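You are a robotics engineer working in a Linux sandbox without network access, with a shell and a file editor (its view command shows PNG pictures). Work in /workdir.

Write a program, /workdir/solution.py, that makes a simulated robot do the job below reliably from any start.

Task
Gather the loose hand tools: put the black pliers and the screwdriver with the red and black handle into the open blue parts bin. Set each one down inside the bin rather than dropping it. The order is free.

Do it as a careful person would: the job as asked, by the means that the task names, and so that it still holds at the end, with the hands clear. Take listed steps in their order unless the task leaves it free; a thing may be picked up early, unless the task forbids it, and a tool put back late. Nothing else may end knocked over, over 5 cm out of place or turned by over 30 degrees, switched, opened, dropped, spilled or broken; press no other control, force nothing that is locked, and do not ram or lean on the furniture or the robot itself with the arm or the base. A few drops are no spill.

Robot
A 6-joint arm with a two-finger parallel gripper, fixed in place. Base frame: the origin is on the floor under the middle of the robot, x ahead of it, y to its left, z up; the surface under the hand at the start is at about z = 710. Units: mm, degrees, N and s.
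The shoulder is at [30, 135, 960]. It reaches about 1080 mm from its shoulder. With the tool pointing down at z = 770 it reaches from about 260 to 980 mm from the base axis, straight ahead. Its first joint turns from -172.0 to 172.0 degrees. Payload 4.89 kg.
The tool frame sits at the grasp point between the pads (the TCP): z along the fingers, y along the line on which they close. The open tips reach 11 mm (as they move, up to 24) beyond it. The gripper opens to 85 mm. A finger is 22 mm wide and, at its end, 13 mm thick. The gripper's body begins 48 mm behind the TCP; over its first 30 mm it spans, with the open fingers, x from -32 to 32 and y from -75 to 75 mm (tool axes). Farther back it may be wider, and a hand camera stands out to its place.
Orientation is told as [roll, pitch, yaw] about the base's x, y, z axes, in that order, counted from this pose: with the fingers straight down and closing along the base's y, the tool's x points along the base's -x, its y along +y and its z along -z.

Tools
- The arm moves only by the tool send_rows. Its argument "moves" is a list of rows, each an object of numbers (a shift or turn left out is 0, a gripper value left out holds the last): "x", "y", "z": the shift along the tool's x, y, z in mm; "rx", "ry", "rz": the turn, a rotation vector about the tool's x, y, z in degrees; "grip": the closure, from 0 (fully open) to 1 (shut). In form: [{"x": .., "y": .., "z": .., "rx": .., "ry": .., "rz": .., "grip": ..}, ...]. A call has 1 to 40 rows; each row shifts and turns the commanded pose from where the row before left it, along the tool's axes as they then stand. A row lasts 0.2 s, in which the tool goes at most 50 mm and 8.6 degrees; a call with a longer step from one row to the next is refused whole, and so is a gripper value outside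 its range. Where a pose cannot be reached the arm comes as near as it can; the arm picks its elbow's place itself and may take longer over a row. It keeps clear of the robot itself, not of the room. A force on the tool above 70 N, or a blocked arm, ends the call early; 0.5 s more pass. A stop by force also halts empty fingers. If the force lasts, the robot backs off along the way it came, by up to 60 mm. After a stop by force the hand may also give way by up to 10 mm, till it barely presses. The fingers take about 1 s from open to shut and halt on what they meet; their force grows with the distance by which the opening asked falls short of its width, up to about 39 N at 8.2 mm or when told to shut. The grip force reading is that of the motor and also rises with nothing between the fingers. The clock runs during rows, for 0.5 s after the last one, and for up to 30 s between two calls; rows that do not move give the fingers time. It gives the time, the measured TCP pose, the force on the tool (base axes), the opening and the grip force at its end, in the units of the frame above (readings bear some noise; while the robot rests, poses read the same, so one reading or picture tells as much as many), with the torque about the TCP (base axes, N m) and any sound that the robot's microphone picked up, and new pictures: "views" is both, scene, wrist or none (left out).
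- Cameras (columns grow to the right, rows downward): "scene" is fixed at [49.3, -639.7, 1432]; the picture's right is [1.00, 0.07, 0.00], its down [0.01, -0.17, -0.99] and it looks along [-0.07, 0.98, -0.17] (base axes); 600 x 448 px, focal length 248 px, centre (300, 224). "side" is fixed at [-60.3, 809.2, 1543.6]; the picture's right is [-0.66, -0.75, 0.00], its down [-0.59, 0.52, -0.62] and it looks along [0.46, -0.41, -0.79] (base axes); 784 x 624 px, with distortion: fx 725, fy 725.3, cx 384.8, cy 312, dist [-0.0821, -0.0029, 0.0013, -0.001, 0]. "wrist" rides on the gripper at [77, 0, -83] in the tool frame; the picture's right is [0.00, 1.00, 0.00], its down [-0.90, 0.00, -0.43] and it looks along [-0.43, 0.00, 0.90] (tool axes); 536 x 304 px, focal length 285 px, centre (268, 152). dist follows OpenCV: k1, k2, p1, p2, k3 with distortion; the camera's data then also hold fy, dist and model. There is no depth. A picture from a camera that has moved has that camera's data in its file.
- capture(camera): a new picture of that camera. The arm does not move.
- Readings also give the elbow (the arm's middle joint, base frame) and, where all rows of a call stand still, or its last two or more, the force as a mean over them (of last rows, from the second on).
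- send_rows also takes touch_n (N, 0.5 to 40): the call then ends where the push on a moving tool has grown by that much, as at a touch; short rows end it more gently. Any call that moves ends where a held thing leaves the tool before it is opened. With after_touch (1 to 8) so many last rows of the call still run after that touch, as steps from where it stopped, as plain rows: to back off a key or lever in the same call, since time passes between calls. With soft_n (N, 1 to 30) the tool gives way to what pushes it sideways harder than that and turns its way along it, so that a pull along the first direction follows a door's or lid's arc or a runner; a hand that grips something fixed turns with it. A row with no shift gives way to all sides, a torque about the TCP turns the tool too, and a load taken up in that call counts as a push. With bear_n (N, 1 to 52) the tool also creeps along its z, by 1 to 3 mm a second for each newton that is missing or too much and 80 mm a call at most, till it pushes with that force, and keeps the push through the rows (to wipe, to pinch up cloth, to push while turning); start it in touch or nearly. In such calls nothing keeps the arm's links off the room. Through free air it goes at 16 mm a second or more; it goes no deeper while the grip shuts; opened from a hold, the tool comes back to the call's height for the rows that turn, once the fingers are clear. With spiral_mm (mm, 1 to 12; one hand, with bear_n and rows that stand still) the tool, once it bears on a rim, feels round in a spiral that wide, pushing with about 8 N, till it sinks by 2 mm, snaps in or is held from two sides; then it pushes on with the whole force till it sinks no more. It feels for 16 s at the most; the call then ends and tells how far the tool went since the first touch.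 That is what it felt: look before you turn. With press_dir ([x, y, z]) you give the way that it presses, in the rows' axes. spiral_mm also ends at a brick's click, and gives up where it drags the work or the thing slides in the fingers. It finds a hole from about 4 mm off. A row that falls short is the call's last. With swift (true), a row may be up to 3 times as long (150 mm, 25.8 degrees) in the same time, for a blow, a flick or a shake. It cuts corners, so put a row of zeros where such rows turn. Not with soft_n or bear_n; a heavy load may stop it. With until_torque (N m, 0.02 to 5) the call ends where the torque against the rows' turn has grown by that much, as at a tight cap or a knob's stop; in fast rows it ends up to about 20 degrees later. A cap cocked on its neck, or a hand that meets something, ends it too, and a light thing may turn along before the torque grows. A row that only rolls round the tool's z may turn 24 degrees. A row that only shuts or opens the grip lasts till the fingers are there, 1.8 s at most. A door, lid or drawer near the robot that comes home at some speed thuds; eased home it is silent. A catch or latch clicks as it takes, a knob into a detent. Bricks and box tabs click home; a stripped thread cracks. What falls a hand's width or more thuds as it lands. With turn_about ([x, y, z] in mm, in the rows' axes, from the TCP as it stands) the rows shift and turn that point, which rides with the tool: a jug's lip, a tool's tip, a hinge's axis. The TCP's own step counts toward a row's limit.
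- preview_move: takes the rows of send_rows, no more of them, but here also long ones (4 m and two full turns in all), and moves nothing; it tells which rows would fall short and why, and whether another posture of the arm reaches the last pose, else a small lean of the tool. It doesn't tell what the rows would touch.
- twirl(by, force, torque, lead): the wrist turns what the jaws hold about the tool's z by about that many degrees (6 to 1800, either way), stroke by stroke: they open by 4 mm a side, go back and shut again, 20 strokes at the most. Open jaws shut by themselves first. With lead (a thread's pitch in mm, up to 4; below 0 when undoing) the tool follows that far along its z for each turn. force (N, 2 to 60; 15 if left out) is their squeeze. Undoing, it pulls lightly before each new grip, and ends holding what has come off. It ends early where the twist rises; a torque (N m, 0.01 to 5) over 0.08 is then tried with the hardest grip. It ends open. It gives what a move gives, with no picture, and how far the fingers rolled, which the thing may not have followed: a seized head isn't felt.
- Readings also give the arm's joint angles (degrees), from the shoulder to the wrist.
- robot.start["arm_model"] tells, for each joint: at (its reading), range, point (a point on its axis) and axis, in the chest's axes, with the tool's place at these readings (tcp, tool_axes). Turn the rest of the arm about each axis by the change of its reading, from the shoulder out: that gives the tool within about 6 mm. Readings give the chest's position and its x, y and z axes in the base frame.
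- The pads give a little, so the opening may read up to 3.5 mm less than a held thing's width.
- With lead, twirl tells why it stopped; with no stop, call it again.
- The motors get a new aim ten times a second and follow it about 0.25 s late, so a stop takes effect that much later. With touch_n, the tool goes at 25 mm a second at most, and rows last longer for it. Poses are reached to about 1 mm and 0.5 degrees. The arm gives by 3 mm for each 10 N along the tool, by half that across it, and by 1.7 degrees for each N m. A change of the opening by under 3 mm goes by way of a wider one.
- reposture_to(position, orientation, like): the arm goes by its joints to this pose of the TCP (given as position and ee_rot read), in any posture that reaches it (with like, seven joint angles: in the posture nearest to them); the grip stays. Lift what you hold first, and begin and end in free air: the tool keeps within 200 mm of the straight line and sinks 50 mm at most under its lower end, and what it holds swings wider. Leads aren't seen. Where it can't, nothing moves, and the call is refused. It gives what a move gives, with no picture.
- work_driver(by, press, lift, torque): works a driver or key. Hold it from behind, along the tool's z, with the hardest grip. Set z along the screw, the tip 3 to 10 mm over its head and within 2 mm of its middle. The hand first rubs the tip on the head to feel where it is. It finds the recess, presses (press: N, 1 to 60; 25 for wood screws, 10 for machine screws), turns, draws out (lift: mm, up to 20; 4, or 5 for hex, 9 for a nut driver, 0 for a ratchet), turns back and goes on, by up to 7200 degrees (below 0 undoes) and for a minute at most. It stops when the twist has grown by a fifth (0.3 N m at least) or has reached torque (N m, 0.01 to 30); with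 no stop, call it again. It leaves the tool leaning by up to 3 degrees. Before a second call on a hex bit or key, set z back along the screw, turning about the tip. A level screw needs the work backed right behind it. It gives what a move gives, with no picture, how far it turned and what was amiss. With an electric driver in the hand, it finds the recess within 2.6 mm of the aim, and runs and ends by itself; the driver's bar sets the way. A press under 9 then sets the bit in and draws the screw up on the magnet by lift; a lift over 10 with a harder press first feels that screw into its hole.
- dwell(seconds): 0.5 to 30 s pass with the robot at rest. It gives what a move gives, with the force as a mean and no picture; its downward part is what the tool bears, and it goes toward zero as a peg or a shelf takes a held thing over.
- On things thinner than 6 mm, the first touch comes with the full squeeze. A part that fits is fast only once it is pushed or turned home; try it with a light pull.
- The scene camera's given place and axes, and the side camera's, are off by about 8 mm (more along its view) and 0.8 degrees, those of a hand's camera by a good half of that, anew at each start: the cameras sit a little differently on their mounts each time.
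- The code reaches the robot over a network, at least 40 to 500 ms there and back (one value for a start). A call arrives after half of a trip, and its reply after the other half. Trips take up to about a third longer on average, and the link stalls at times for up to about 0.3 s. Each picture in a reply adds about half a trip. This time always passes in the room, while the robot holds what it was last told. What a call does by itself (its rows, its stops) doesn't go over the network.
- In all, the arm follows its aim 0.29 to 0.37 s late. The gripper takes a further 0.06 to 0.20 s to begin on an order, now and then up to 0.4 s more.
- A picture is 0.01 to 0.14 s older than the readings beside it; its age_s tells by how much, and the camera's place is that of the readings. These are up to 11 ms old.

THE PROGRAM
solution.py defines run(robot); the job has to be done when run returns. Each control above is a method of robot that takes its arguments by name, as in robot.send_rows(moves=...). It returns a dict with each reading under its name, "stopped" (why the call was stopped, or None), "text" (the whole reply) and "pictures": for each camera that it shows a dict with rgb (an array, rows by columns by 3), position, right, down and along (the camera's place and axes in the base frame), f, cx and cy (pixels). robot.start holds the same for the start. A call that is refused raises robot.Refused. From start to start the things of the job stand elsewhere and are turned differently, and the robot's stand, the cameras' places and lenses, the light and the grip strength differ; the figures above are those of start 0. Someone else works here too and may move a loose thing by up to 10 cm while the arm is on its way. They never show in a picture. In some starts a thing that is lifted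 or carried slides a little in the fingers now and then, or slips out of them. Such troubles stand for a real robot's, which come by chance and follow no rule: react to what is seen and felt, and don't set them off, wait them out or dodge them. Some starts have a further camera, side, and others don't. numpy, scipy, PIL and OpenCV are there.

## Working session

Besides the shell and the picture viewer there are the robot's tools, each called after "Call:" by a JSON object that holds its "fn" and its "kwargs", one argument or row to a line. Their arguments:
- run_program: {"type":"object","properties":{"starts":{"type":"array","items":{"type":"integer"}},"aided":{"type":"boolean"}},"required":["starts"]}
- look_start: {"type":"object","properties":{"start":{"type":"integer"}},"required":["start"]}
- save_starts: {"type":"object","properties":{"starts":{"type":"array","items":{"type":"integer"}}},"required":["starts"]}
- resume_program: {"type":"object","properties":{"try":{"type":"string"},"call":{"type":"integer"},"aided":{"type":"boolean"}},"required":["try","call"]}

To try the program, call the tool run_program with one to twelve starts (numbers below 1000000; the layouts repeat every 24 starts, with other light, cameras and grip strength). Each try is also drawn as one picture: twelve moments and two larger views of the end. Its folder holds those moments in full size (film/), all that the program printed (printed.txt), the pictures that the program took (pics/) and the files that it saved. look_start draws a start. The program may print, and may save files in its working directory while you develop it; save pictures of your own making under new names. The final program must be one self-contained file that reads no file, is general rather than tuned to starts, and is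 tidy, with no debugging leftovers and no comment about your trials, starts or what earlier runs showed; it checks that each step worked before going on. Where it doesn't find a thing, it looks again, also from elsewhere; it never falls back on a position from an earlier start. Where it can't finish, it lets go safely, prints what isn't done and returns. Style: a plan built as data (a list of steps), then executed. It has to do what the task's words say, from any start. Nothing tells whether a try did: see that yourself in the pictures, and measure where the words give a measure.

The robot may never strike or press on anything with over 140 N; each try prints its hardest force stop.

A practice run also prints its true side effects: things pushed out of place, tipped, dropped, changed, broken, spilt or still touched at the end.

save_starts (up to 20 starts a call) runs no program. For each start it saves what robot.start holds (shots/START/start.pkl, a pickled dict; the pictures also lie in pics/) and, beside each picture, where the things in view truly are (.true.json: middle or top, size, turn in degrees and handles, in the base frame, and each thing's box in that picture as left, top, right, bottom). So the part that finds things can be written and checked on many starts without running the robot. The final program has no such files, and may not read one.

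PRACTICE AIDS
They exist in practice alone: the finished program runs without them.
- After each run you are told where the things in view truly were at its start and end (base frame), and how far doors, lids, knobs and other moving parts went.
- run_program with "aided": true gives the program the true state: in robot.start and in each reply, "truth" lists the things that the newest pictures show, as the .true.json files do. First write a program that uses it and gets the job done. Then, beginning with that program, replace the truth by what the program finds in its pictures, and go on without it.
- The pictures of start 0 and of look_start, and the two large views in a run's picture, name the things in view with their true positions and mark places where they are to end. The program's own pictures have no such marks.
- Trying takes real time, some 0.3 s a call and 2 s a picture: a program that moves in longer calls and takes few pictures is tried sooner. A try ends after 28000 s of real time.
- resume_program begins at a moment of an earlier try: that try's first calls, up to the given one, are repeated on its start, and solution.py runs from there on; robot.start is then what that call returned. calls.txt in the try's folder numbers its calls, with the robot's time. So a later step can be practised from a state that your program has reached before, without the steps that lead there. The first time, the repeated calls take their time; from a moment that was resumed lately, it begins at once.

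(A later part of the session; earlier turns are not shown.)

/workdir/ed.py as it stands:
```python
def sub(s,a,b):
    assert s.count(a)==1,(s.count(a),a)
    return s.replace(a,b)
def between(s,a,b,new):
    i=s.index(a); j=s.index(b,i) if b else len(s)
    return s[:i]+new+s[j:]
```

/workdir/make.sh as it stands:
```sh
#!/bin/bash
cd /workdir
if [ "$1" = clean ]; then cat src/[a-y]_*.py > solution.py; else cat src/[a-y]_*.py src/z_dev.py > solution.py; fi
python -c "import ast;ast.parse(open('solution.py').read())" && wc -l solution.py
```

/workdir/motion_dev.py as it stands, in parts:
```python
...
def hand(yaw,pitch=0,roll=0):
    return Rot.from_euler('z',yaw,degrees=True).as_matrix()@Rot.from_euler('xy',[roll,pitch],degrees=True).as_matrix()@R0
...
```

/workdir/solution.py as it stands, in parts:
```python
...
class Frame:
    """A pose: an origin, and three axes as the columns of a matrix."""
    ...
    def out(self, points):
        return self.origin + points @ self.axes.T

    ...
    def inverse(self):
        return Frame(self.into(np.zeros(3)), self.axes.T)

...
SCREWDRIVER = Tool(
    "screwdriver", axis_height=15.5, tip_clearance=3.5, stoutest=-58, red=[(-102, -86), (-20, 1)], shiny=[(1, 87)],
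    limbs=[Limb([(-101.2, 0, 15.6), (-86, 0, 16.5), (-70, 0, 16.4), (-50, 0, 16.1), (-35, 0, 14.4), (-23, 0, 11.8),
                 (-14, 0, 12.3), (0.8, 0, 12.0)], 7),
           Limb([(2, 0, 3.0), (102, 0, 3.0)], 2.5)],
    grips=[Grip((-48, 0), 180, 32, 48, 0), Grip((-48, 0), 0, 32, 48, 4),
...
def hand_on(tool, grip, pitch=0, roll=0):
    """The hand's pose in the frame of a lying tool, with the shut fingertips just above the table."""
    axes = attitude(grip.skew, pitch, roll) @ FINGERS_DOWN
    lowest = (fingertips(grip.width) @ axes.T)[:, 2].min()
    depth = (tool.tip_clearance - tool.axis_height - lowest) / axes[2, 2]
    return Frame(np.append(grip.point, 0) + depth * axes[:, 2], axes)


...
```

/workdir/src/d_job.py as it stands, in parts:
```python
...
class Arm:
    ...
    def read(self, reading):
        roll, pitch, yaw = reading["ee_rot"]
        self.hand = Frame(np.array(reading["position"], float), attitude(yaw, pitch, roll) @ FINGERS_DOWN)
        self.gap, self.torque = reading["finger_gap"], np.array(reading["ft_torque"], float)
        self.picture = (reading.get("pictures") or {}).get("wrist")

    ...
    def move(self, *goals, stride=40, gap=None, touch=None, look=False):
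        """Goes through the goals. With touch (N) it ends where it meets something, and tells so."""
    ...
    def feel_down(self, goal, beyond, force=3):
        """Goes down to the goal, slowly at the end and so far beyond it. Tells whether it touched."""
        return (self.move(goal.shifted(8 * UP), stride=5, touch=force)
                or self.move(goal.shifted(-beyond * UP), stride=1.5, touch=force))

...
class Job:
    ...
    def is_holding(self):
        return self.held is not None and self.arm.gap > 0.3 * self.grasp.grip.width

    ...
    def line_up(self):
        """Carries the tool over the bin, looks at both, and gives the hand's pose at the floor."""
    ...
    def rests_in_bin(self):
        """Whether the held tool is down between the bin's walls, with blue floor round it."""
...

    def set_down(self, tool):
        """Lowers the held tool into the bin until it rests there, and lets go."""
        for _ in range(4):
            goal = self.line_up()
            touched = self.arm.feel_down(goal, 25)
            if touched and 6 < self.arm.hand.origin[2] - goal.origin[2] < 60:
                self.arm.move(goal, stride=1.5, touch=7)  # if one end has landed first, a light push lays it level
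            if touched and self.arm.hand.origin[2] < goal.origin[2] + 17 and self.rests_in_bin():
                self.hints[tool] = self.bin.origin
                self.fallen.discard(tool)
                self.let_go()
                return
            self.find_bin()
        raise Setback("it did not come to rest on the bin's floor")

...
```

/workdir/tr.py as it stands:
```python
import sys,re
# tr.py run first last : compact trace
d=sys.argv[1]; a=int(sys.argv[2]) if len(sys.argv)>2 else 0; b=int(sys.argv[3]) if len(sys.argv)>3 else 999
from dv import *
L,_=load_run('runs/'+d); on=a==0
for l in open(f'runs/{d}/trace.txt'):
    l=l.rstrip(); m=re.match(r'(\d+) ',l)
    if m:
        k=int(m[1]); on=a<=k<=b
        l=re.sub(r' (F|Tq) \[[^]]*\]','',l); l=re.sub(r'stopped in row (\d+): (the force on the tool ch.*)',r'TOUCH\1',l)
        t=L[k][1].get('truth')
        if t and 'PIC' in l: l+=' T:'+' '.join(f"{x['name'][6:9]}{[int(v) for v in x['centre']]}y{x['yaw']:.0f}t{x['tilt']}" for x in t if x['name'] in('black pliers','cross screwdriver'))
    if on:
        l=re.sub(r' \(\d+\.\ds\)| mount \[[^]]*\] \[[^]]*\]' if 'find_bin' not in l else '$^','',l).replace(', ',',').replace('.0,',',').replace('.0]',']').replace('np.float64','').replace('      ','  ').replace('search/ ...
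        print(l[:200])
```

Call:
{"fn": "run_program", "kwargs": {
  "starts": [100,101,102,103,104,105],
  "aided": true
}}

```text
start 100: the program ran to its end; ended at 299 s after 63 calls; force stops 0; side effects: none; picture: runs/029_start100/film.png
truly, at the start (base frame, mm): black pliers middle [642.0, 570.0, 717.0], turned -120.0 degrees; cross screwdriver middle [374.0, 265.0, 725.0], turned -39.0 degrees; marker pen middle [163.0, 445.0, 719.0], turned -45.0 degrees; parts bin middle [330.0, 575.0, 772.0], turned 47.0 degrees
truly, at the end (base frame, mm): black pliers middle [316.0, 560.0, 721.0], turned 116.0 degrees; parts bin top [333.0, 573.0, 714.0], turned 48.0 degrees; cross screwdriver middle [346.0, 584.0, 729.0], turned 119.0 degrees; parts bin middle [333.0, 573.0, 772.0], turned 48.0 degrees; pliers handle middle [296.0, 558.0, 721.0], turned to 0.4 degrees (shut 0.0, open 30.0); marker pen middle [163.0, 445.0, 719.0], turned -45.0 degrees
truly, parts that move: pliers handle turns from 0 (shut) to 30 (open) degrees: -0 at the start, -0 to 4.5 on the way, 0.4 at the end; black laptop lid turns from 0 (shut) to 105 (open) degrees: 107 at the start, 107 to 107 on the way, 107 at the end; orange box lid turns from 0 (shut) to 120 (open) degrees: 2 at the start, 2 to 2 on the way, 2 at the end; space bar slides from 0 (shut) to 2 (open) mm: -0 at the start, -0 to -0 on the way, -0 at the end
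PITCH -20 -25
Trying to put the pair of pliers into the bin: it slipped out of the fingers.
While freeing the hand: it slipped out of the fingers.
Done: pliers set down in the bin.
Done: screwdriver set down in the bin.

start 101: the program ran to its end; ended at 340 s after 71 calls; force stops 0; side effects: none; picture: runs/029_start101/film.png
truly, at the start (base frame, mm): black pliers middle [606.0, 676.0, 717.0], turned -120.0 degrees; parts bin top [240.0, 819.0, 714.0], turned -77.0 degrees; cross screwdriver middle [421.0, 701.0, 725.0], turned 59.0 degrees; marker pen middle [127.0, 552.0, 719.0], turned -45.0 degrees
truly, at the end (base frame, mm): black pliers middle [240.0, 845.0, 721.0], turned -3.0 degrees; parts bin top [240.0, 819.0, 714.0], turned -77.0 degrees; cross screwdriver middle [239.0, 806.0, 729.0], turned 1.0 degrees; parts bin middle [240.0, 819.0, 772.0], turned -77.0 degrees; pliers handle middle [248.0, 865.0, 721.0], turned to 2.0 degrees (shut 0.0, open 30.0); marker pen middle [127.0, 552.0, 719.0], turned -45.0 degrees
truly, parts that move: pliers handle turns from 0 (shut) to 30 (open) degrees: -0 at the start, -0 to 6.2 on the way, 2 at the end; orange box lid turns from 0 (shut) to 120 (open) degrees: 2 at the start, 2 to 2 on the way, 2 at the end; black laptop lid turns from 0 (shut) to 105 (open) degrees: 107 at the start, 107 to 107 on the way, 107 at the end; space bar slides from 0 (shut) to 2 (open) mm: -0 at the start, -0 to -0 on the way, -0 at the end
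PITCH 20 -15
Trying to put the pair of pliers into the bin: it slipped out of the fingers.
Done: pliers set down in the bin.
Done: screwdriver set down in the bin.

start 102: the program ran to its end; ended at 326 s after 66 calls; force stops 0; side effects: none; picture: runs/029_start102/film.png
truly, at the start (base frame, mm): black pliers middle [642.0, 641.0, 717.0], turned -120.0 degrees; parts bin top [251.0, 788.0, 714.0], turned -69.0 degrees; cross screwdriver middle [413.0, 577.0, 725.0], turned 157.0 degrees; marker pen middle [163.0, 516.0, 719.0], turned -45.0 degrees; parts bin middle [251.0, 788.0, 772.0], turned -69.0 degrees
truly, at the end (base frame, mm): black pliers middle [251.0, 812.0, 721.0], turned -1.0 degrees; parts bin top [251.0, 788.0, 714.0], turned -69.0 degrees; cross screwdriver middle [253.0, 777.0, 729.0], turned 7.0 degrees; parts bin middle [251.0, 788.0, 772.0], turned -69.0 degrees; pliers handle middle [258.0, 830.0, 721.0], turned to -0.0 degrees (shut 0.0, open 30.0); marker pen middle [163.0, 516.0, 719.0], turned -45.0 degrees
truly, parts that move: pliers handle turns from 0 (shut) to 30 (open) degrees: -0 at the start, -0 to 0.8 on the way, -0 at the end; black laptop lid turns from 0 (shut) to 105 (open) degrees: 107 at the start, 107 to 107 on the way, 107 at the end; space bar slides from 0 (shut) to 2 (open) mm: -0 at the start, -0 to -0 on the way, -0 at the end; orange box lid turns from 0 (shut) to 120 (open) degrees: 2 at the start, 2 to 2 on the way, 2 at the end
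PITCH -20 -25
Trying to put the pair of pliers into the bin: it slipped out of the fingers.
Done: pliers set down in the bin.
Done: screwdriver set down in the bin.

start 103: the program ran to its end; ended at 259 s after 54 calls; force stops 0; side effects: none; picture: runs/029_start103/film.png
truly, at the start (base frame, mm): black pliers middle [641.0, 570.0, 717.0], turned -120.0 degrees; parts bin top [462.0, 723.0, 714.0], turned -6.0 degrees; cross screwdriver middle [307.0, 242.0, 725.0], turned -13.0 degrees; space bar middle [714.0, 341.0, 731.0], slid to -0.0 (shut 0.0, open 2.0); black laptop middle [753.0, 325.0, 720.0], turned -60.0 degrees; laptop power button middle [899.0, 248.0, 731.0], slid to -0.0 (shut 0.0, open 2.0)
truly, at the end (base frame, mm): black pliers middle [442.0, 711.0, 721.0], turned 66.0 degrees; parts bin top [462.0, 722.0, 714.0], turned -6.0 degrees; cross screwdriver middle [491.0, 716.0, 729.0], turned 73.0 degrees; parts bin middle [462.0, 722.0, 772.0], turned -6.0 degrees; pliers handle middle [425.0, 725.0, 721.0], turned to 3.3 degrees (shut 0.0, open 30.0); orange box lid middle [694.0, 846.0, 766.0], turned to 2.0 degrees (shut 0.0, open 120.0); cut cable tie middle [683.0, 716.0, 711.0]; cut cable tie middle [699.0, 711.0, 711.0]; orange box middle [700.0, 849.0, 736.0], turned -59.0 degrees; blue circuit board middle [686.0, 528.0, 714.0], turned 31.0 degrees; laptop charging cord middle [729.0, 601.0, 716.0]
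truly, parts that move: space bar slides from 0 (shut) to 2 (open) mm: -0 at the start, -0 to -0 on the way, -0 at the end; laptop power button slides from 0 (shut) to 2 (open) mm: -0 at the start, -0 to -0 on the way, -0 at the end; orange box lid turns from 0 (shut) to 120 (open) degrees: 2 at the start, 2 to 2 on the way, 2 at the end; pliers handle turns from 0 (shut) to 30 (open) degrees: -0 at the start, -0 to 3.6 on the way, 3.3 at the end; black laptop lid turns from 0 (shut) to 105 (open) degrees: 107 at the start, 107 to 107 on the way, 107 at the end
PITCH -15 15
Done: pliers set down in the bin.
Done: screwdriver set down in the bin.

start 104: the program ran to its end; ended at 314 s after 64 calls; force stops 0; side effects: none; picture: runs/029_start104/film.png
truly, at the start (base frame, mm): black pliers middle [677.0, 676.0, 717.0], turned -120.0 degrees; parts bin top [259.0, 784.0, 714.0], turned -10.0 degrees; cross screwdriver middle [334.0, 412.0, 725.0], turned 170.0 degrees; marker pen middle [198.0, 552.0, 719.0], turned -45.0 degrees; parts bin middle [259.0, 784.0, 772.0], turned -10.0 degrees
truly, at the end (base frame, mm): black pliers middle [242.0, 794.0, 721.0], turned 73.0 degrees; parts bin top [259.0, 782.0, 714.0], turned -10.0 degrees; cross screwdriver middle [271.0, 776.0, 733.0], turned 84.0 degrees; parts bin middle [259.0, 782.0, 772.0], turned -10.0 degrees; pliers handle middle [226.0, 806.0, 721.0], turned to 1.1 degrees (shut 0.0, open 30.0); marker pen middle [198.0, 552.0, 719.0], turned -45.0 degrees
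truly, parts that move: pliers handle turns from 0 (shut) to 30 (open) degrees: -0 at the start, -0 to 4.2 on the way, 1.1 at the end; black laptop lid turns from 0 (shut) to 105 (open) degrees: 107 at the start, 107 to 107 on the way, 107 at the end; space bar slides from 0 (shut) to 2 (open) mm: -0 at the start, -0 to -0 on the way, -0 at the end; orange box lid turns from 0 (shut) to 120 (open) degrees: 2 at the start, 2 to 2 on the way, 2 at the end
PITCH -20 -25
Trying to put the pair of pliers into the bin: it slipped out of the fingers.
Done: pliers set down in the bin.
Done: screwdriver set down in the bin.

start 105: the program ran to its end; ended at 301 s after 62 calls; force stops 0; side effects: none; picture: runs/029_start105/film.png
truly, at the start (base frame, mm): black pliers middle [712.0, 641.0, 717.0], turned -120.0 degrees; parts bin top [397.0, 716.0, 714.0], turned -45.0 degrees; cross screwdriver middle [501.0, 512.0, 725.0], turned -176.0 degrees; marker pen middle [233.0, 516.0, 719.0], turned -45.0 degrees; parts bin middle [397.0, 716.0, 772.0], turned -45.0 degrees
truly, at the end (base frame, mm): black pliers middle [385.0, 732.0, 721.0], turned 24.0 degrees; parts bin top [397.0, 715.0, 714.0], turned -45.0 degrees; cross screwdriver middle [402.0, 698.0, 729.0], turned 28.0 degrees; parts bin middle [397.0, 715.0, 772.0], turned -45.0 degrees; pliers handle middle [384.0, 753.0, 721.0], turned to 1.5 degrees (shut 0.0, open 30.0); marker pen middle [233.0, 516.0, 719.0], turned -45.0 degrees
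truly, parts that move: pliers handle turns from 0 (shut) to 30 (open) degrees: -0 at the start, -0 to 1.6 on the way, 1.5 at the end; orange box lid turns from 0 (shut) to 120 (open) degrees: 2 at the start, 2 to 2 on the way, 2 at the end; black laptop lid turns from 0 (shut) to 105 (open) degrees: 107 at the start, 107 to 107 on the way, 107 at the end; space bar slides from 0 (shut) to 2 (open) mm: -0 at the start, -0 to -0 on the way, -0 at the end
PITCH -20 -25
Trying to put the pair of pliers into the bin: it slipped out of the fingers.
Done: pliers set down in the bin.
Done: screwdriver set down in the bin.
```

```bash
cd /workdir && for s in 100 101 102 103 104 105; do echo == $s; python tr.py 029_start$s | grep -E "set_down|best_place|RECOVER|pick_up" | sed -e 's/err \[[^]]*\] //' | cut -c1-175; done
```

```text
== 100
16 pick_up/pick_up/set_gap 67.2 [620.4,557.1,737.6] [0,-21.3,54.6] gap 12.7 41.5 j -20.6
17 pick_up/pick_up 70.6 [620.7,556.8,888.1] [0,-21.2,54.6] gap 12.7 41.1 j -20.6 PIC T:pli[641,570,868]y-121t0 scr[374,265,725]y-39t0
  best_placement tool [7,-27,11] [0,0,-20] hand [0,-6.1,33.3] [0,0,-26] cost 0.0
18 set_down/line_up/carry 87.0 [324.6,569.1,888] [0,0.3,-67.8] gap 12.7 41.6 j 120.4 PIC T:pli[321,553,861]y117t21 scr[374,265,725]y-39t0
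  best_placement tool [7,-27,11] [0,0,-20] hand [0,-6.1,33.3] [0,0,-26] cost 0.0
19 set_down/line_up 100.7 [324.2,572.1,888.1] [0,0.2,-67.8] gap 12.7 41.9 j 120.6
20 set_down/feel_down 106.7 [324.1,571.5,765.8] [0,0,-67.8] gap 12.5 41.9 j 120.7  TOUCH27
21 set_down 109.9 [324.3,571.9,751.4] [-0.1,0,-67.8] gap 0.3 32.0 j 120.7  stopped in row 14: the held thing left the tool; the command
RECOVER <run_path>.Slip: it slipped out of the fingers
32 pick_up/pick_up/set_gap 155.0 [317.6,577.6,741.5] [0,11.4,114.7] gap 13.0 41.6 j -56.7
33 pick_up/pick_up 158.2 [317.8,577.2,887.4] [0.1,11.3,114.7] gap 12.1 41.7 j -56.8 PIC T:pli[319,553,867]y120t13 scr[374,265,725]y-39t0
  best_placement tool [-10,-27,11] [0,0,-20] hand [-19.6,-3.6,33.6] [-0.2,8.2,152.8] cost 0.0
34 set_down/line_up/carry 171.1 [313.3,585.4,887.4] [-0.1,8.3,110.5] gap 12.1 42.0 j -53.2 PIC T:pli[312,563,866]y115t13 scr[374,265,725]y-39t0
  best_placement tool [-10,-27,11] [0,0,-20] hand [-20.2,-3.8,31.8] [-0.5,9.8,153.4] cost 0.0
35 set_down/line_up 182.1 [312.1,585.8,887.9] [-0.6,9.6,111] gap 12.1 42.5 j -53.0
36 set_down/feel_down 188.8 [313.7,585.4,748.8] [-0.6,9.6,111] gap 12.1 41.7 j -53.1
37 set_down/feel_down 190.5 [313.9,585.4,744.2] [-0.5,9.6,111] gap 12.1 41.6 j -53.1  TOUCH5
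38 set_down/rests_in_bin/view 191.7 [313.9,585.5,744.5] [-0.6,9.6,111] gap 12.1 40.9 j -53.1 PIC T:pli[314,562,724]y116t13 scr[374,265,725]y-39t0
39 set_down/let_go/set_gap 193.3 [314,585.5,744.1] [-0.6,9.6,111] gap 19.7 0.0 j -53.1
40 set_down/let_go/rise 196.7 [312.9,585.2,1010.3] [-0.6,9.6,111] gap 19.7 0.0 j -53.0
53 pick_up/pick_up/set_gap 250.6 [343.2,290.6,738.8] [0.1,-26,140.8] gap 33.4 41.5 j -130.5
54 pick_up/pick_up 253.9 [342.9,290.5,888.2] [0.1,-26,140.8] gap 33.4 41.7 j -130.6 PIC T:pli[314,562,721]y116t0 scr[374,265,875]y-39t0
  best_placement tool [9,19,19.5] [0,0,160] hand [55.6,2.4,32.6] [0,0,-20] cost 0.0
55 set_down/line_up/carry 268.4 [370.1,540,887] [0.2,-0.3,-62.1] gap 33.4 42.3 j 109.9 PIC T:pli[314,562,721]y116t0 scr[350,577,892]y118t25
  best_placement tool [9,19,19.5] [0,0,160] hand [55.6,2.4,32.6] [0,0,-20] cost 0.0
56 set_down/line_up 274.3 [371.7,541.9,887.9] [0.2,-0.3,-62.1] gap 33.4 41.6 j 109.9
57 set_down/feel_down 280.5 [372.1,541.2,759.9] [0.2,-0.3,-62.1] gap 33.3 41.7 j 109.8  TOUCH28
58 set_down 283.1 [371.6,541.3,751.5] [0.1,-0.4,-62.1] gap 33.3 42.2 j 109.9  TOUCH9
59 set_down/rests_in_bin/view 284.2 [372.2,540.3,751.6] [0.2,-0.4,-62.1] gap 33.3 42.1 j 109.8 PIC T:pli[316,560,721]y116t0 scr[349,580,745]y120t13
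60 set_down/let_go/set_gap 285.8 [372.2,540.3,751.6] [-0.2,-0.1,-62.1] gap 40.4 0.0 j 109.6
61 set_down/let_go/rise 289.1 [372.4,540.6,1008.5] [0,0,-62.1] gap 40.4 0.1 j 109.7
== 101
27 pick_up/pick_up/set_gap 111.6 [584.9,661.7,737.4] [-0.3,21.5,-125.6] gap 13.0 30.0 j 167.4
28 pick_up/pick_up 114.9 [584.9,661.3,888.1] [-0.4,21.4,-125.6] gap 13.0 29.9 j 167.4 PIC T:pli[606,676,868]y-121t0 scr[421,701,725]y59t0
  best_placement tool [-10,-23,11] [0,0,-15] hand [-17.7,-3.3,32.3] [0,0,159] cost 0.0
29 set_down/line_up/carry 133.2 [254,826.4,889.1] [0.2,0.2,-7] gap 13.0 29.8 j 74.6 PIC T:pli[241,837,861]y-2t21 scr[421,701,725]y59t0
  best_placement tool [-10,-23,11] [0,0,-15] hand [-17.7,-3.3,32.3] [0,0,159] cost 0.0
30 set_down/line_up 148.7 [255.7,825.9,888.3] [0.1,0.2,-7.5] gap 13.0 29.7 j 75.0
31 set_down/feel_down 154.8 [255.7,826,762.7] [0.3,0.1,-7.5] gap 12.4 29.7 j 75.0  TOUCH28
32 set_down 157.6 [255.2,826.2,751.5] [0.3,0.1,-7.5] gap 0.0 21.3 j 75.1  stopped in row 11: the held thing left the tool; the command
RECOVER <run_path>.Slip: it slipped out of the fingers
42 pick_up/pick_up/set_gap 206.7 [254.9,828,740.5] [5,0.7,-5] gap 13.0 29.4 j 72.2
43 pick_up/pick_up 210.0 [255.1,828.5,887.9] [5,0.7,-5] gap 13.0 30.2 j 72.2 PIC T:pli[241,840,868]y0t0 scr[421,701,725]y59t0
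  best_placement tool [-10,-31,11] [0,0,-15] hand [-16,-8.7,32.3] [5.2,-3.1,158.8] cost 0.0
44 set_down/line_up/carry 222.0 [253.8,831.4,888.4] [5,-2.8,-7.5] gap 13.0 30.2 j 75.5 PIC T:pli[241,844,868]y-3t4 scr[421,701,725]y59t0
  best_placement tool [-10,-31,11] [0,0,-15] hand [-15.3,-8.6,32.5] [5.2,-3.1,158.5] cost 0.0
45 set_down/line_up 234.4 [253.7,831.4,888.3] [5,-2.8,-7.5] gap 13.0 29.6 j 75.5
46 set_down/feel_down 241.1 [252.5,832.5,750] [5.2,-3.3,-8] gap 13.0 29.7 j 76.2
47 set_down/feel_down 243.1 [252.3,832.6,742.5] [5.2,-3,-7.9] gap 13.0 29.8 j 76.2  TOUCH7
48 set_down/rests_in_bin/view 244.2 [252.3,832.8,742.8] [5.2,-3,-7.9] gap 13.0 29.9 j 76.2 PIC T:pli[240,845,722]y-3t2 scr[421,701,725]y59t0
49 set_down/let_go/set_gap 246.1 [252.3,832.8,742.8] [5.2,-3,-7.9] gap 20.3 0.1 j 76.2
50 set_down/let_go/rise 249.4 [251.5,832.3,1010.4] [5.2,-3,-7.9] gap 20.3 0.1 j 76.2
61 pick_up/pick_up/set_gap 296.4 [393.3,657.1,738.8] [0,-14.1,58.8] gap 33.7 30.0 j -6.5
62 pick_up/pick_up 299.6 [392.5,656.5,887.7] [0,-14,58.8] gap 33.7 29.5 j -6.5 PIC T:pli[240,845,721]y-3t0 scr[420,700,874]y58t0
  best_placement tool [4,9,19.5] [0,0,170] hand [50.8,1.8,33.7] [0,0,170] cost 0.0
63 set_down/line_up/carry 308.3 [189.6,804.2,888.2] [0.1,0.1,3.9] gap 33.7 30.0 j 67.4 PIC T:pli[240,845,721]y-3t0 scr[236,807,862]y3t15
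  best_placement tool [4,9,19.5] [0,0,170] hand [50.8,1.8,33.7] [0,0,170] cost 0.0
64 set_down/line_up 315.1 [190.8,804.7,887.7] [0.1,0.1,3.9] gap 33.7 30.2 j 67.4
65 set_down/feel_down 321.8 [191,805.6,751] [0.1,-0.2,4] gap 33.7 29.8 j 67.3
66 set_down/feel_down 323.8 [190.5,804.8,742.8] [0.1,-0.2,4] gap 33.7 29.2 j 67.4  TOUCH7
67 set_down/rests_in_bin/view 324.9 [190.6,804.8,742.8] [0.1,-0.2,4] gap 33.7 29.8 j 67.4 PIC T:pli[240,845,721]y-3t0 scr[239,805,729]y1t3
68 set_down/let_go/set_gap 326.2 [190.6,804.8,742.8] [0.1,-0.2,4] gap 41.1 0.1 j 67.4
69 set_down/let_go/rise 329.4 [190.4,805.3,1009.9] [0.1,-0.2,4] gap 41.1 0.0 j 67.4
== 102
21 pick_up/pick_up/set_gap 91.0 [621,628,737.4] [0.2,-21,54.8] gap 12.8 32.1 j -16.5
22 pick_up/pick_up 94.5 [620.4,628.8,888] [0.3,-21,54.8] gap 12.8 32.0 j -16.4 PIC T:pli[641,642,867]y-121t0 scr[413,577,725]y157t0
  best_placement tool [7,-26,11] [0,0,-20] hand [0.6,-5.9,32.6] [0,0,-26] cost 0.0
23 set_down/line_up/carry 110.5 [246.3,793.6,888.2] [-0.1,0,175.3] gap 12.8 31.2 j -108.0 PIC T:pli[233,804,861]y0t21 scr[413,577,725]y157t0
  best_placement tool [7,-26,11] [0,0,-20] hand [0.6,-5.9,32.6] [0,0,-26] cost 0.0
24 set_down/line_up 124.7 [248.5,793.3,887.6] [-0.1,0,175.3] gap 12.8 31.7 j -108.2
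25 set_down/feel_down 131.2 [247.4,793.5,757.5] [-0.2,-0.3,175.3] gap 0.1 25.6 j -108.1  TOUCH29
26 set_down 133.6 [247.6,793.5,751.3] [-0.2,-0.3,175.3] gap 0.1 26.1 j -108.1  TOUCH9
27 set_down/rests_in_bin/view 134.8 [247.6,793.5,751.3] [-0.2,-0.3,175.3] gap 0.1 26.3 j -108.1 PIC T:pli[234,806,721]y2t0 scr[413,577,725]y157t0
RECOVER <run_path>.Slip: it slipped out of the fingers
37 pick_up/pick_up/set_gap 182.6 [254.8,796.2,741.5] [0,11.6,-2.7] gap 12.9 31.9 j 66.0
38 pick_up/pick_up 186.1 [254.3,796.7,888.6] [-0.1,11.5,-2.7] gap 12.3 32.0 j 66.0 PIC T:pli[234,806,869]y2t15 scr[413,577,725]y157t0
  best_placement tool [-11,-27,11] [0,0,-20] hand [-21,-4.1,32.4] [-0.6,10.2,153.3] cost 0.0
39 set_down/line_up/carry 199.0 [270.6,799.9,888] [-0.5,10.4,-5.4] gap 12.3 32.2 j 68.2 PIC T:pli[251,810,868]y-1t15 scr[413,577,725]y157t0
  best_placement tool [-11,-27,11] [0,0,-20] hand [-21.1,-4.1,32.2] [-0.8,10.1,153.4] cost 0.0
40 set_down/line_up 211.6 [269.8,800.2,888.1] [-0.5,10.4,-5.4] gap 12.3 31.6 j 68.2
41 set_down/feel_down 218.5 [268.5,801.3,750.6] [-0.5,10.4,-5.4] gap 12.3 31.3 j 68.3
42 set_down/feel_down 220.8 [269.8,800.9,744.3] [-0.5,10.4,-5.4] gap 12.3 31.9 j 68.2  TOUCH8
43 set_down/rests_in_bin/view 222.0 [270.4,801.5,744.3] [-0.5,10.5,-5.4] gap 12.3 31.6 j 68.2 PIC T:pli[251,812,724]y-1t15 scr[413,577,725]y157t0
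44 set_down/let_go/set_gap 223.9 [270.4,801.6,744.4] [-0.5,10.5,-5.4] gap 19.9 0.0 j 68.2
45 set_down/let_go/rise 227.4 [272.8,800.2,1008.2] [-0.5,10.5,-5.4] gap 19.9 0.1 j 68.0
56 pick_up/pick_up/set_gap 273.1 [449.3,561.3,739.3] [0.4,-25.4,-23.3] gap 33.2 32.0 j 74.1
57 pick_up/pick_up 276.6 [450.7,559.9,888.8] [0.3,-25.5,-23.3] gap 33.2 31.8 j 73.9 PIC T:pli[251,812,721]y-1t0 scr[415,576,875]y157t0
  best_placement tool [1,15,19.5] [0,0,165] hand [51.5,2.1,38.2] [0,0,-15] cost 0.0
58 set_down/line_up/carry 293.8 [202.5,769,890.3] [-0.4,-0.2,-174.3] gap 33.2 31.8 j -116.2 PIC T:pli[251,812,721]y-1t0 scr[244,773,894]y6t25
  best_placement tool [1,15,19.5] [0,0,165] hand [51.5,2.1,38.2] [0,0,-15] cost 0.0
59 set_down/line_up 301.4 [203.4,768.5,889.5] [-0.4,-0.2,-174.3] gap 33.2 31.4 j -116.3
60 set_down/feel_down 307.8 [203,770,759.6] [-0.4,-0.2,-174.3] gap 33.2 31.9 j -116.2  TOUCH29
61 set_down 310.6 [204.2,769.1,751.2] [-0.4,-0.4,-174.3] gap 33.2 31.3 j -116.3
62 set_down/rests_in_bin/view 311.9 [204,769,751.1] [-0.4,-0.4,-174.3] gap 33.2 31.8 j -116.3 PIC T:pli[251,812,721]y-1t0 scr[249,776,742]y8t11
63 set_down/let_go/set_gap 314.8 [204,768.9,751.1] [-0.4,-0.5,-174.3] gap 40.6 0.0 j -116.4
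64 set_down/let_go/rise 318.2 [205,766.1,1009.6] [-0.2,-0.1,-174.3] gap 40.6 0.1 j -116.4
== 103
19 pick_up/pick_up/set_gap 80.4 [622.5,558.1,737] [0,-16.4,54.6] gap 12.8 32.6 j -20.6
20 pick_up/pick_up 84.0 [621.5,559.7,888.8] [0,-16.3,54.6] gap 12.8 32.7 j -20.4 PIC T:pli[641,571,869]y-121t0 scr[307,242,725]y-13t0
  best_placement tool [9,-33,12.4] [-5,0,-15] hand [0.2,-10.9,31.3] [-5,-0.5,-21] cost 1.9
21 set_down/line_up/carry 100.9 [449.6,723.1,889.4] [-5.1,-0.4,-117.3] gap 12.8 32.6 j 168.1 PIC T:pli[433,715,865]y66t17 scr[307,242,725]y-13t0
  best_placement tool [11,-25,11] [0,0,-15] hand [1.7,-4.5,31.4] [0,0,-21] cost 0.0
22 set_down/line_up 113.6 [456.6,721.6,889.3] [0,0,-117.3] gap 12.8 32.5 j 169.2
23 set_down/feel_down 120.4 [457,720.6,751.7] [0,-0.5,-117.4] gap 12.8 32.5 j 169.2  TOUCH29
24 set_down 123.1 [457.5,720.6,744.8] [0.1,-1,-117.4] gap 12.3 32.7 j 169.2  TOUCH9
25 set_down/rests_in_bin/view 124.6 [457.5,720.6,744.8] [0.1,-1,-117.4] gap 12.3 32.5 j 169.2 PIC T:pli[443,711,723]y68t9 scr[307,242,725]y-13t0
26 set_down/let_go/set_gap 126.3 [457.5,720.5,744.9] [0.1,-1,-117.4] gap 18.8 0.0 j 169.2
27 set_down/let_go/rise 129.9 [458.3,725.3,1012.2] [0.1,-1,-117.4] gap 18.8 0.1 j 169.4
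43 pick_up/pick_up/set_gap 211.4 [265.2,251.5,738.9] [0.2,16,-13.4] gap 33.6 32.6 j 31.4
44 pick_up/pick_up 215.0 [265.1,252.4,890.3] [0.2,16.1,-13.4] gap 33.6 32.9 j 31.5 PIC T:pli[442,711,721]y67t0 scr[307,243,877]y-13t0
  best_placement tool [7,31,20.4] [-15,0,165] hand [51.6,15.1,34.3] [-15,0,165] cost 2.4
45 set_down/line_up/carry 225.8 [468.4,670.2,890.5] [-15.1,-0.1,68.3] gap 33.6 33.0 j -15.6 PIC T:pli[442,711,721]y67t0 scr[485,712,889]y73t22
  best_placement tool [7,31,20.4] [-15,0,165] hand [51.6,15.1,34.3] [-15,0,165] cost 2.4
46 set_down/line_up 231.2 [469.6,670.8,889] [-15.1,0,68.8] gap 33.6 32.8 j -16.1
47 set_down/feel_down 238.2 [471.3,671.2,752.3] [-15.1,0,68.8] gap 33.6 33.1 j -16.2
48 set_down/feel_down 239.7 [471.3,671.4,751.7] [-15.1,0,68.8] gap 33.6 32.2 j -16.2  TOUCH3
49 set_down 241.9 [471.7,671.6,749.4] [-15.1,0,68.8] gap 33.6 33.4 j -16.2  TOUCH6
50 set_down/rests_in_bin/view 243.3 [471.7,671.5,749.4] [-15.1,0,68.8] gap 33.6 32.9 j -16.2 PIC T:pli[442,711,721]y66t0 scr[489,714,743]y73t18
51 set_down/let_go/set_gap 245.2 [471.7,671.5,749.4] [-15.1,0,68.8] gap 40.5 0.0 j -16.2
52 set_down/let_go/rise 248.9 [470.7,674.1,1008.9] [-15.1,0,68.8] gap 40.5 0.1 j -16.1
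== 104
19 pick_up/pick_up/set_gap 76.3 [656.1,662.7,738.3] [-0.1,-21.3,54.5] gap 12.5 35.5 j -15.6
20 pick_up/pick_up 79.8 [657.1,662.8,887] [0,-21.2,54.4] gap 12.5 35.3 j -15.6 PIC T:pli[678,676,866]y-121t0 scr[334,412,725]y170t0
  best_placement tool [7,-27,11] [0,0,-20] hand [-0.2,-6,35.3] [0,0,-26] cost 0.0
21 set_down/line_up/carry 99.0 [250.9,784.3,886.2] [0,-0.1,-126] gap 12.5 35.7 j -167.3 PIC T:pli[236,779,858]y59t21 scr[334,412,725]y170t0
  best_placement tool [7,-27,11] [0,0,-20] hand [-0.2,-6,35.3] [0,0,-26] cost 0.0
22 set_down/line_up 112.6 [252.1,784.6,886.7] [0,-0.1,-126] gap 12.5 35.4 j -167.3
23 set_down/feel_down 118.5 [251.4,784.4,765.1] [0.1,-0.1,-126] gap 12.6 35.8 j -167.3  TOUCH27
24 set_down 121.4 [251.7,784.3,751.5] [0,-0.1,-126] gap 0.1 28.0 j -167.3  stopped in row 12: the held thing left the tool; the command
RECOVER <run_path>.Slip: it slipped out of the fingers
34 pick_up/pick_up/set_gap 170.7 [254.1,791.4,741.6] [-0.1,16.1,54.6] gap 12.9 36.3 j 10.8
35 pick_up/pick_up 173.9 [253.6,791.9,887.3] [-0.1,16.1,54.6] gap 12.9 35.9 j 10.9 PIC T:pli[234,780,866]y59t0 scr[334,412,725]y170t0
  best_placement tool [-11,-25,11] [0,0,-5] hand [-25.6,-5.8,33] [0.8,11.6,170] cost 0.0
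36 set_down/line_up/carry 186.9 [256.8,811.1,887.7] [0.9,11.6,70] gap 12.9 35.7 j -2.9 PIC T:pli[241,796,865]y74t5 scr[334,412,725]y170t0
  best_placement tool [-11,-25,11] [0,0,-5] hand [-25.3,-6,33.8] [1,11.7,170.9] cost 0.0
37 set_down/line_up 199.2 [257.4,811.4,886.7] [1.2,11.9,70.9] gap 12.9 36.4 j -3.8
38 set_down/feel_down 206.0 [257.8,811.4,749.3] [1.2,11.9,70.8] gap 12.9 35.8 j -3.8
39 set_down/feel_down 207.9 [257.7,811,745] [1.2,12,70.8] gap 12.5 35.4 j -3.8  TOUCH6
40 set_down/rests_in_bin/view 209.1 [257.8,811.1,745.2] [1.2,11.9,70.8] gap 12.5 36.2 j -3.8 PIC T:pli[242,796,724]y75t16 scr[334,412,725]y170t0
41 set_down/let_go/set_gap 211.3 [257.8,811.3,744.6] [1.2,11.9,70.8] gap 19.2 0.1 j -3.8
42 set_down/let_go/rise 214.9 [251,781.4,1008.8] [1.2,11.9,70.9] gap 19.2 0.0 j -4.2
54 pick_up/pick_up/set_gap 261.4 [373.1,405.4,739.5] [0,-26.1,-11.1] gap 33.1 36.1 j 55.9
55 pick_up/pick_up 264.8 [373.7,405.3,886.9] [0,-26.2,-11.1] gap 33.1 35.4 j 55.8 PIC T:pli[243,796,721]y74t0 scr[335,412,873]y170t0
  best_placement tool [4,17,19.5] [-10,0,180] hand [54.5,15,32.8] [10,0,-0] cost 1.1
56 set_down/line_up/carry 277.5 [263.3,727.2,887.2] [10.1,-0.1,-99.9] gap 33.1 35.7 j 167.1 PIC T:pli[243,796,721]y74t0 scr[269,768,891]y86t28
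  best_placement tool [4,17,19.5] [-10,0,180] hand [54.5,15,32.8] [10,0,-0] cost 1.1
57 set_down/line_up 285.6 [264,728.3,888] [10.1,-0.1,-99.9] gap 33.1 35.3 j 167.1
58 set_down/feel_down 291.9 [262.7,728.2,760.3] [10.1,-0.1,-99.9] gap 33.1 36.5 j 167.1  TOUCH28
59 set_down 294.6 [262.9,728.7,752.4] [10,-0.1,-99.9] gap 33.1 35.9 j 167.1  TOUCH11
60 set_down/rests_in_bin/view 295.8 [262.4,728.1,752.4] [10.1,-0.1,-99.9] gap 33.1 36.1 j 167.2 PIC T:pli[242,794,721]y73t0 scr[269,773,744]y85t15
61 set_down/let_go/set_gap 298.0 [262.4,728,752.4] [10,-0.1,-99.9] gap 40.5 0.1 j 167.2
62 set_down/let_go/rise 301.4 [262.1,727.7,1008.4] [10,-0.1,-99.9] gap 40.5 0.2 j 167.2
== 105
17 pick_up/pick_up/set_gap 70.5 [692.5,627.8,737.4] [0.4,-21.5,54.7] gap 13.1 26.6 j -19.4
18 pick_up/pick_up 74.0 [692.5,627.1,888.5] [0,-21.6,54.8] gap 13.1 26.6 j -19.4 PIC T:pli[713,640,869]y-120t0 scr[501,512,725]y-176t0
  best_placement tool [8,-27,11] [0,0,-20] hand [0.6,-5.9,32.7] [0,0,-26] cost 0.0
19 set_down/line_up/carry 92.3 [393.5,717.4,888] [0.1,0,-161.2] gap 13.1 26.2 j -143.5 PIC T:pli[378,722,861]y24t21 scr[501,512,725]y-176t0
  best_placement tool [8,-27,11] [0,0,-20] hand [0.6,-5.9,32.7] [0,0,-26] cost 0.0
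20 set_down/line_up 103.0 [391.7,717.4,887.4] [0.1,0,-160.7] gap 13.1 26.7 j -143.9
21 set_down/feel_down 109.4 [390.2,717.4,758] [0.1,-0.1,-160.7] gap 0.0 21.6 j -143.8  TOUCH29
22 set_down 112.0 [391.4,717,751.2] [0.1,0,-160.7] gap 0.0 21.3 j -143.9  TOUCH9
23 set_down/rests_in_bin/view 113.2 [391.8,718.2,751.4] [0.1,0,-160.7] gap 0.0 21.0 j -143.8 PIC T:pli[375,724,721]y25t0 scr[501,512,725]y-176t0
RECOVER <run_path>.Slip: it slipped out of the fingers
33 pick_up/pick_up/set_gap 159.0 [395.6,722.4,741.5] [-0.3,11,20] gap 13.2 26.6 j 33.1
34 pick_up/pick_up 162.2 [395.9,723.6,888.3] [-0.3,11,20] gap 12.8 27.4 j 33.2 PIC T:pli[375,726,867]y25t0 scr[501,512,725]y-176t0
  best_placement tool [-10,-27,11] [0,0,-20] hand [-14.9,-5.8,33.6] [0.7,4.8,154.9] cost 0.0
35 set_down/line_up/carry 177.4 [405.3,730.3,887.7] [0.7,5,20] gap 12.8 27.4 j 34.0 PIC T:pli[386,734,865]y25t6 scr[501,512,725]y-176t0
  best_placement tool [-10,-27,11] [0,0,-20] hand [-14.8,-5.6,33.5] [0.8,4.6,154.7] cost 0.0
36 set_down/line_up 190.6 [404,729.4,886.8] [0.7,5.1,20] gap 12.8 27.3 j 34.0
37 set_down/feel_down 197.4 [404.2,729.6,752.1] [0.7,5,19.5] gap 12.8 26.5 j 34.5
38 set_down/feel_down 199.9 [404.3,729.4,743.2] [0.7,5.1,19.5] gap 13.3 26.8 j 34.5  TOUCH8
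39 set_down/rests_in_bin/view 201.1 [404.2,729.4,743.3] [0.7,5.1,19.5] gap 13.3 26.8 j 34.5 PIC T:pli[385,733,721]y24t2 scr[501,512,725]y-176t0
40 set_down/let_go/set_gap 202.7 [404.2,729.4,743.3] [0.7,5.1,19.5] gap 20.6 0.0 j 34.5
41 set_down/let_go/rise 206.1 [404.6,730.8,1010.2] [0.7,5.1,19.5] gap 20.6 0.1 j 34.5
52 pick_up/pick_up/set_gap 250.7 [539.9,515,740.2] [-0.3,-25.8,3.7] gap 33.0 26.9 j 35.0
53 pick_up/pick_up 254.2 [539.8,515.3,887.4] [-0.3,-25.8,3.7] gap 33.0 26.9 j 35.0 PIC T:pli[385,733,721]y24t0 scr[501,512,873]y-176t0
  best_placement tool [9,17,19.5] [0,0,160] hand [55.4,2.6,33.9] [0,0,-20] cost 0.0
54 set_down/line_up/carry 269.7 [360.4,674.8,887] [0,-0.1,-155.1] gap 33.0 27.1 j -149.4 PIC T:pli[385,733,721]y24t0 scr[398,693,890]y26t25
  best_placement tool [9,17,19.5] [0,0,160] hand [55.4,2.6,33.9] [0,0,-20] cost 0.0
55 set_down/line_up 277.4 [358.1,673.3,887.3] [0,-0.3,-154.1] gap 33.0 27.3 j -150.3
56 set_down/feel_down 283.7 [357,673,760.5] [0.1,-0.3,-154.1] gap 33.0 27.0 j -150.2  TOUCH28
57 set_down 286.6 [358.2,673.8,751.8] [0.1,-0.3,-154.1] gap 33.0 26.6 j -150.2  TOUCH11
58 set_down/rests_in_bin/view 287.8 [358.5,674,752.3] [0,-0.3,-154.1] gap 33.0 26.4 j -150.3 PIC T:pli[385,732,721]y24t0 scr[399,696,742]y29t10
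59 set_down/let_go/set_gap 289.1 [358.5,674,752.3] [0,-0.2,-154.1] gap 40.5 0.0 j -150.3
60 set_down/let_go/rise 292.6 [360.4,672.6,1008.1] [0,-0.3,-154.1] gap 40.5 0.1 j -150.4
```

```bash
cd /workdir && cat > /tmp/e2.py <<'EOF'
import sys; sys.path.insert(0,'/workdir')
from ed import *
p='src/d_job.py'; s=open(p).read()
s=sub(s,'''    def set_down(self, tool):
        """Lowers the held tool into the bin until it rests there, and lets go."""
        for _ in range(4):
            goal = self.line_up()
            touched = self.arm.feel_down(goal, 25)
            if touched and 6 < self.arm.hand.origin[2] - goal.origin[2] < 60:
                self.arm.move(goal, stride=1.5, touch=7)  # if one end has landed first, a light push lays it level
            if touched and self.arm.hand.origin[2] < goal.origin[2] + 17 and self.rests_in_bin():
''','''    def lower(self, goal):
        """Lowers the held tool until it touches. Tells whether that is at about the goal's height."""
        highest = goal.origin[2] + 16
        touched = self.arm.feel_down(goal, 25)
        if touched and highest < self.arm.hand.origin[2] < highest + 45:
            self.arm.move(goal, stride=1.5, touch=7)  # if one end has landed first, a light push lays it level
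        return touched and self.arm.hand.origin[2] <= highest

    def set_down(self, tool):
        """Lowers the held tool into the bin until it rests there, and lets go."""
        for _ in range(4):
            if self.lower(self.line_up()) and self.rests_in_bin():
''')
open(p,'w').write(s)
EOF
python /tmp/e2.py && cat > fault3.py <<'EOF'

# ---- fault injection (development only): the screwdriver hangs tip down, otherwise than believed
_Job2=Job
_grasps=grasps
_P={}
def grasps(pose,penalties):
    found=_grasps(pose,penalties)
    if pose.tool in _P:
        want=_P[pose.tool]
        return [g for g in found if abs(math.degrees(math.asin(g.held.frame.axes[2,0]))-want)<3] or found
    return found
class Job(_Job2):
    def __init__(s,r):
        super().__init__(r); k=int(r.start['pictures']['wrist']['rgb'].sum())%3
        _P[SCREWDRIVER]=(20,25,30)[k]; s.fake=False; print('PITCH',_P[SCREWDRIVER])
    def pick_up(s,tool):
        s.fake=False; super().pick_up(tool)
        if tool in _P:
            del _P[tool]; s.fake=True; g=s.grasp.grip
            pinch=np.append(g.point,0); level=hand_on(tool,g).inverse()
            s.held=replace(s.held,frame=Frame(s.held.frame.out(pinch)-level.axes@pinch,level.axes))
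    def measure_held(s,view):
        if s.fake and s.is_holding(): return
        super().measure_held(view)
EOF
./make.sh && cat fault3.py >> solution.py && awk 'length>120' src/[a-y]*.py
```

```text
1425 solution.py
```

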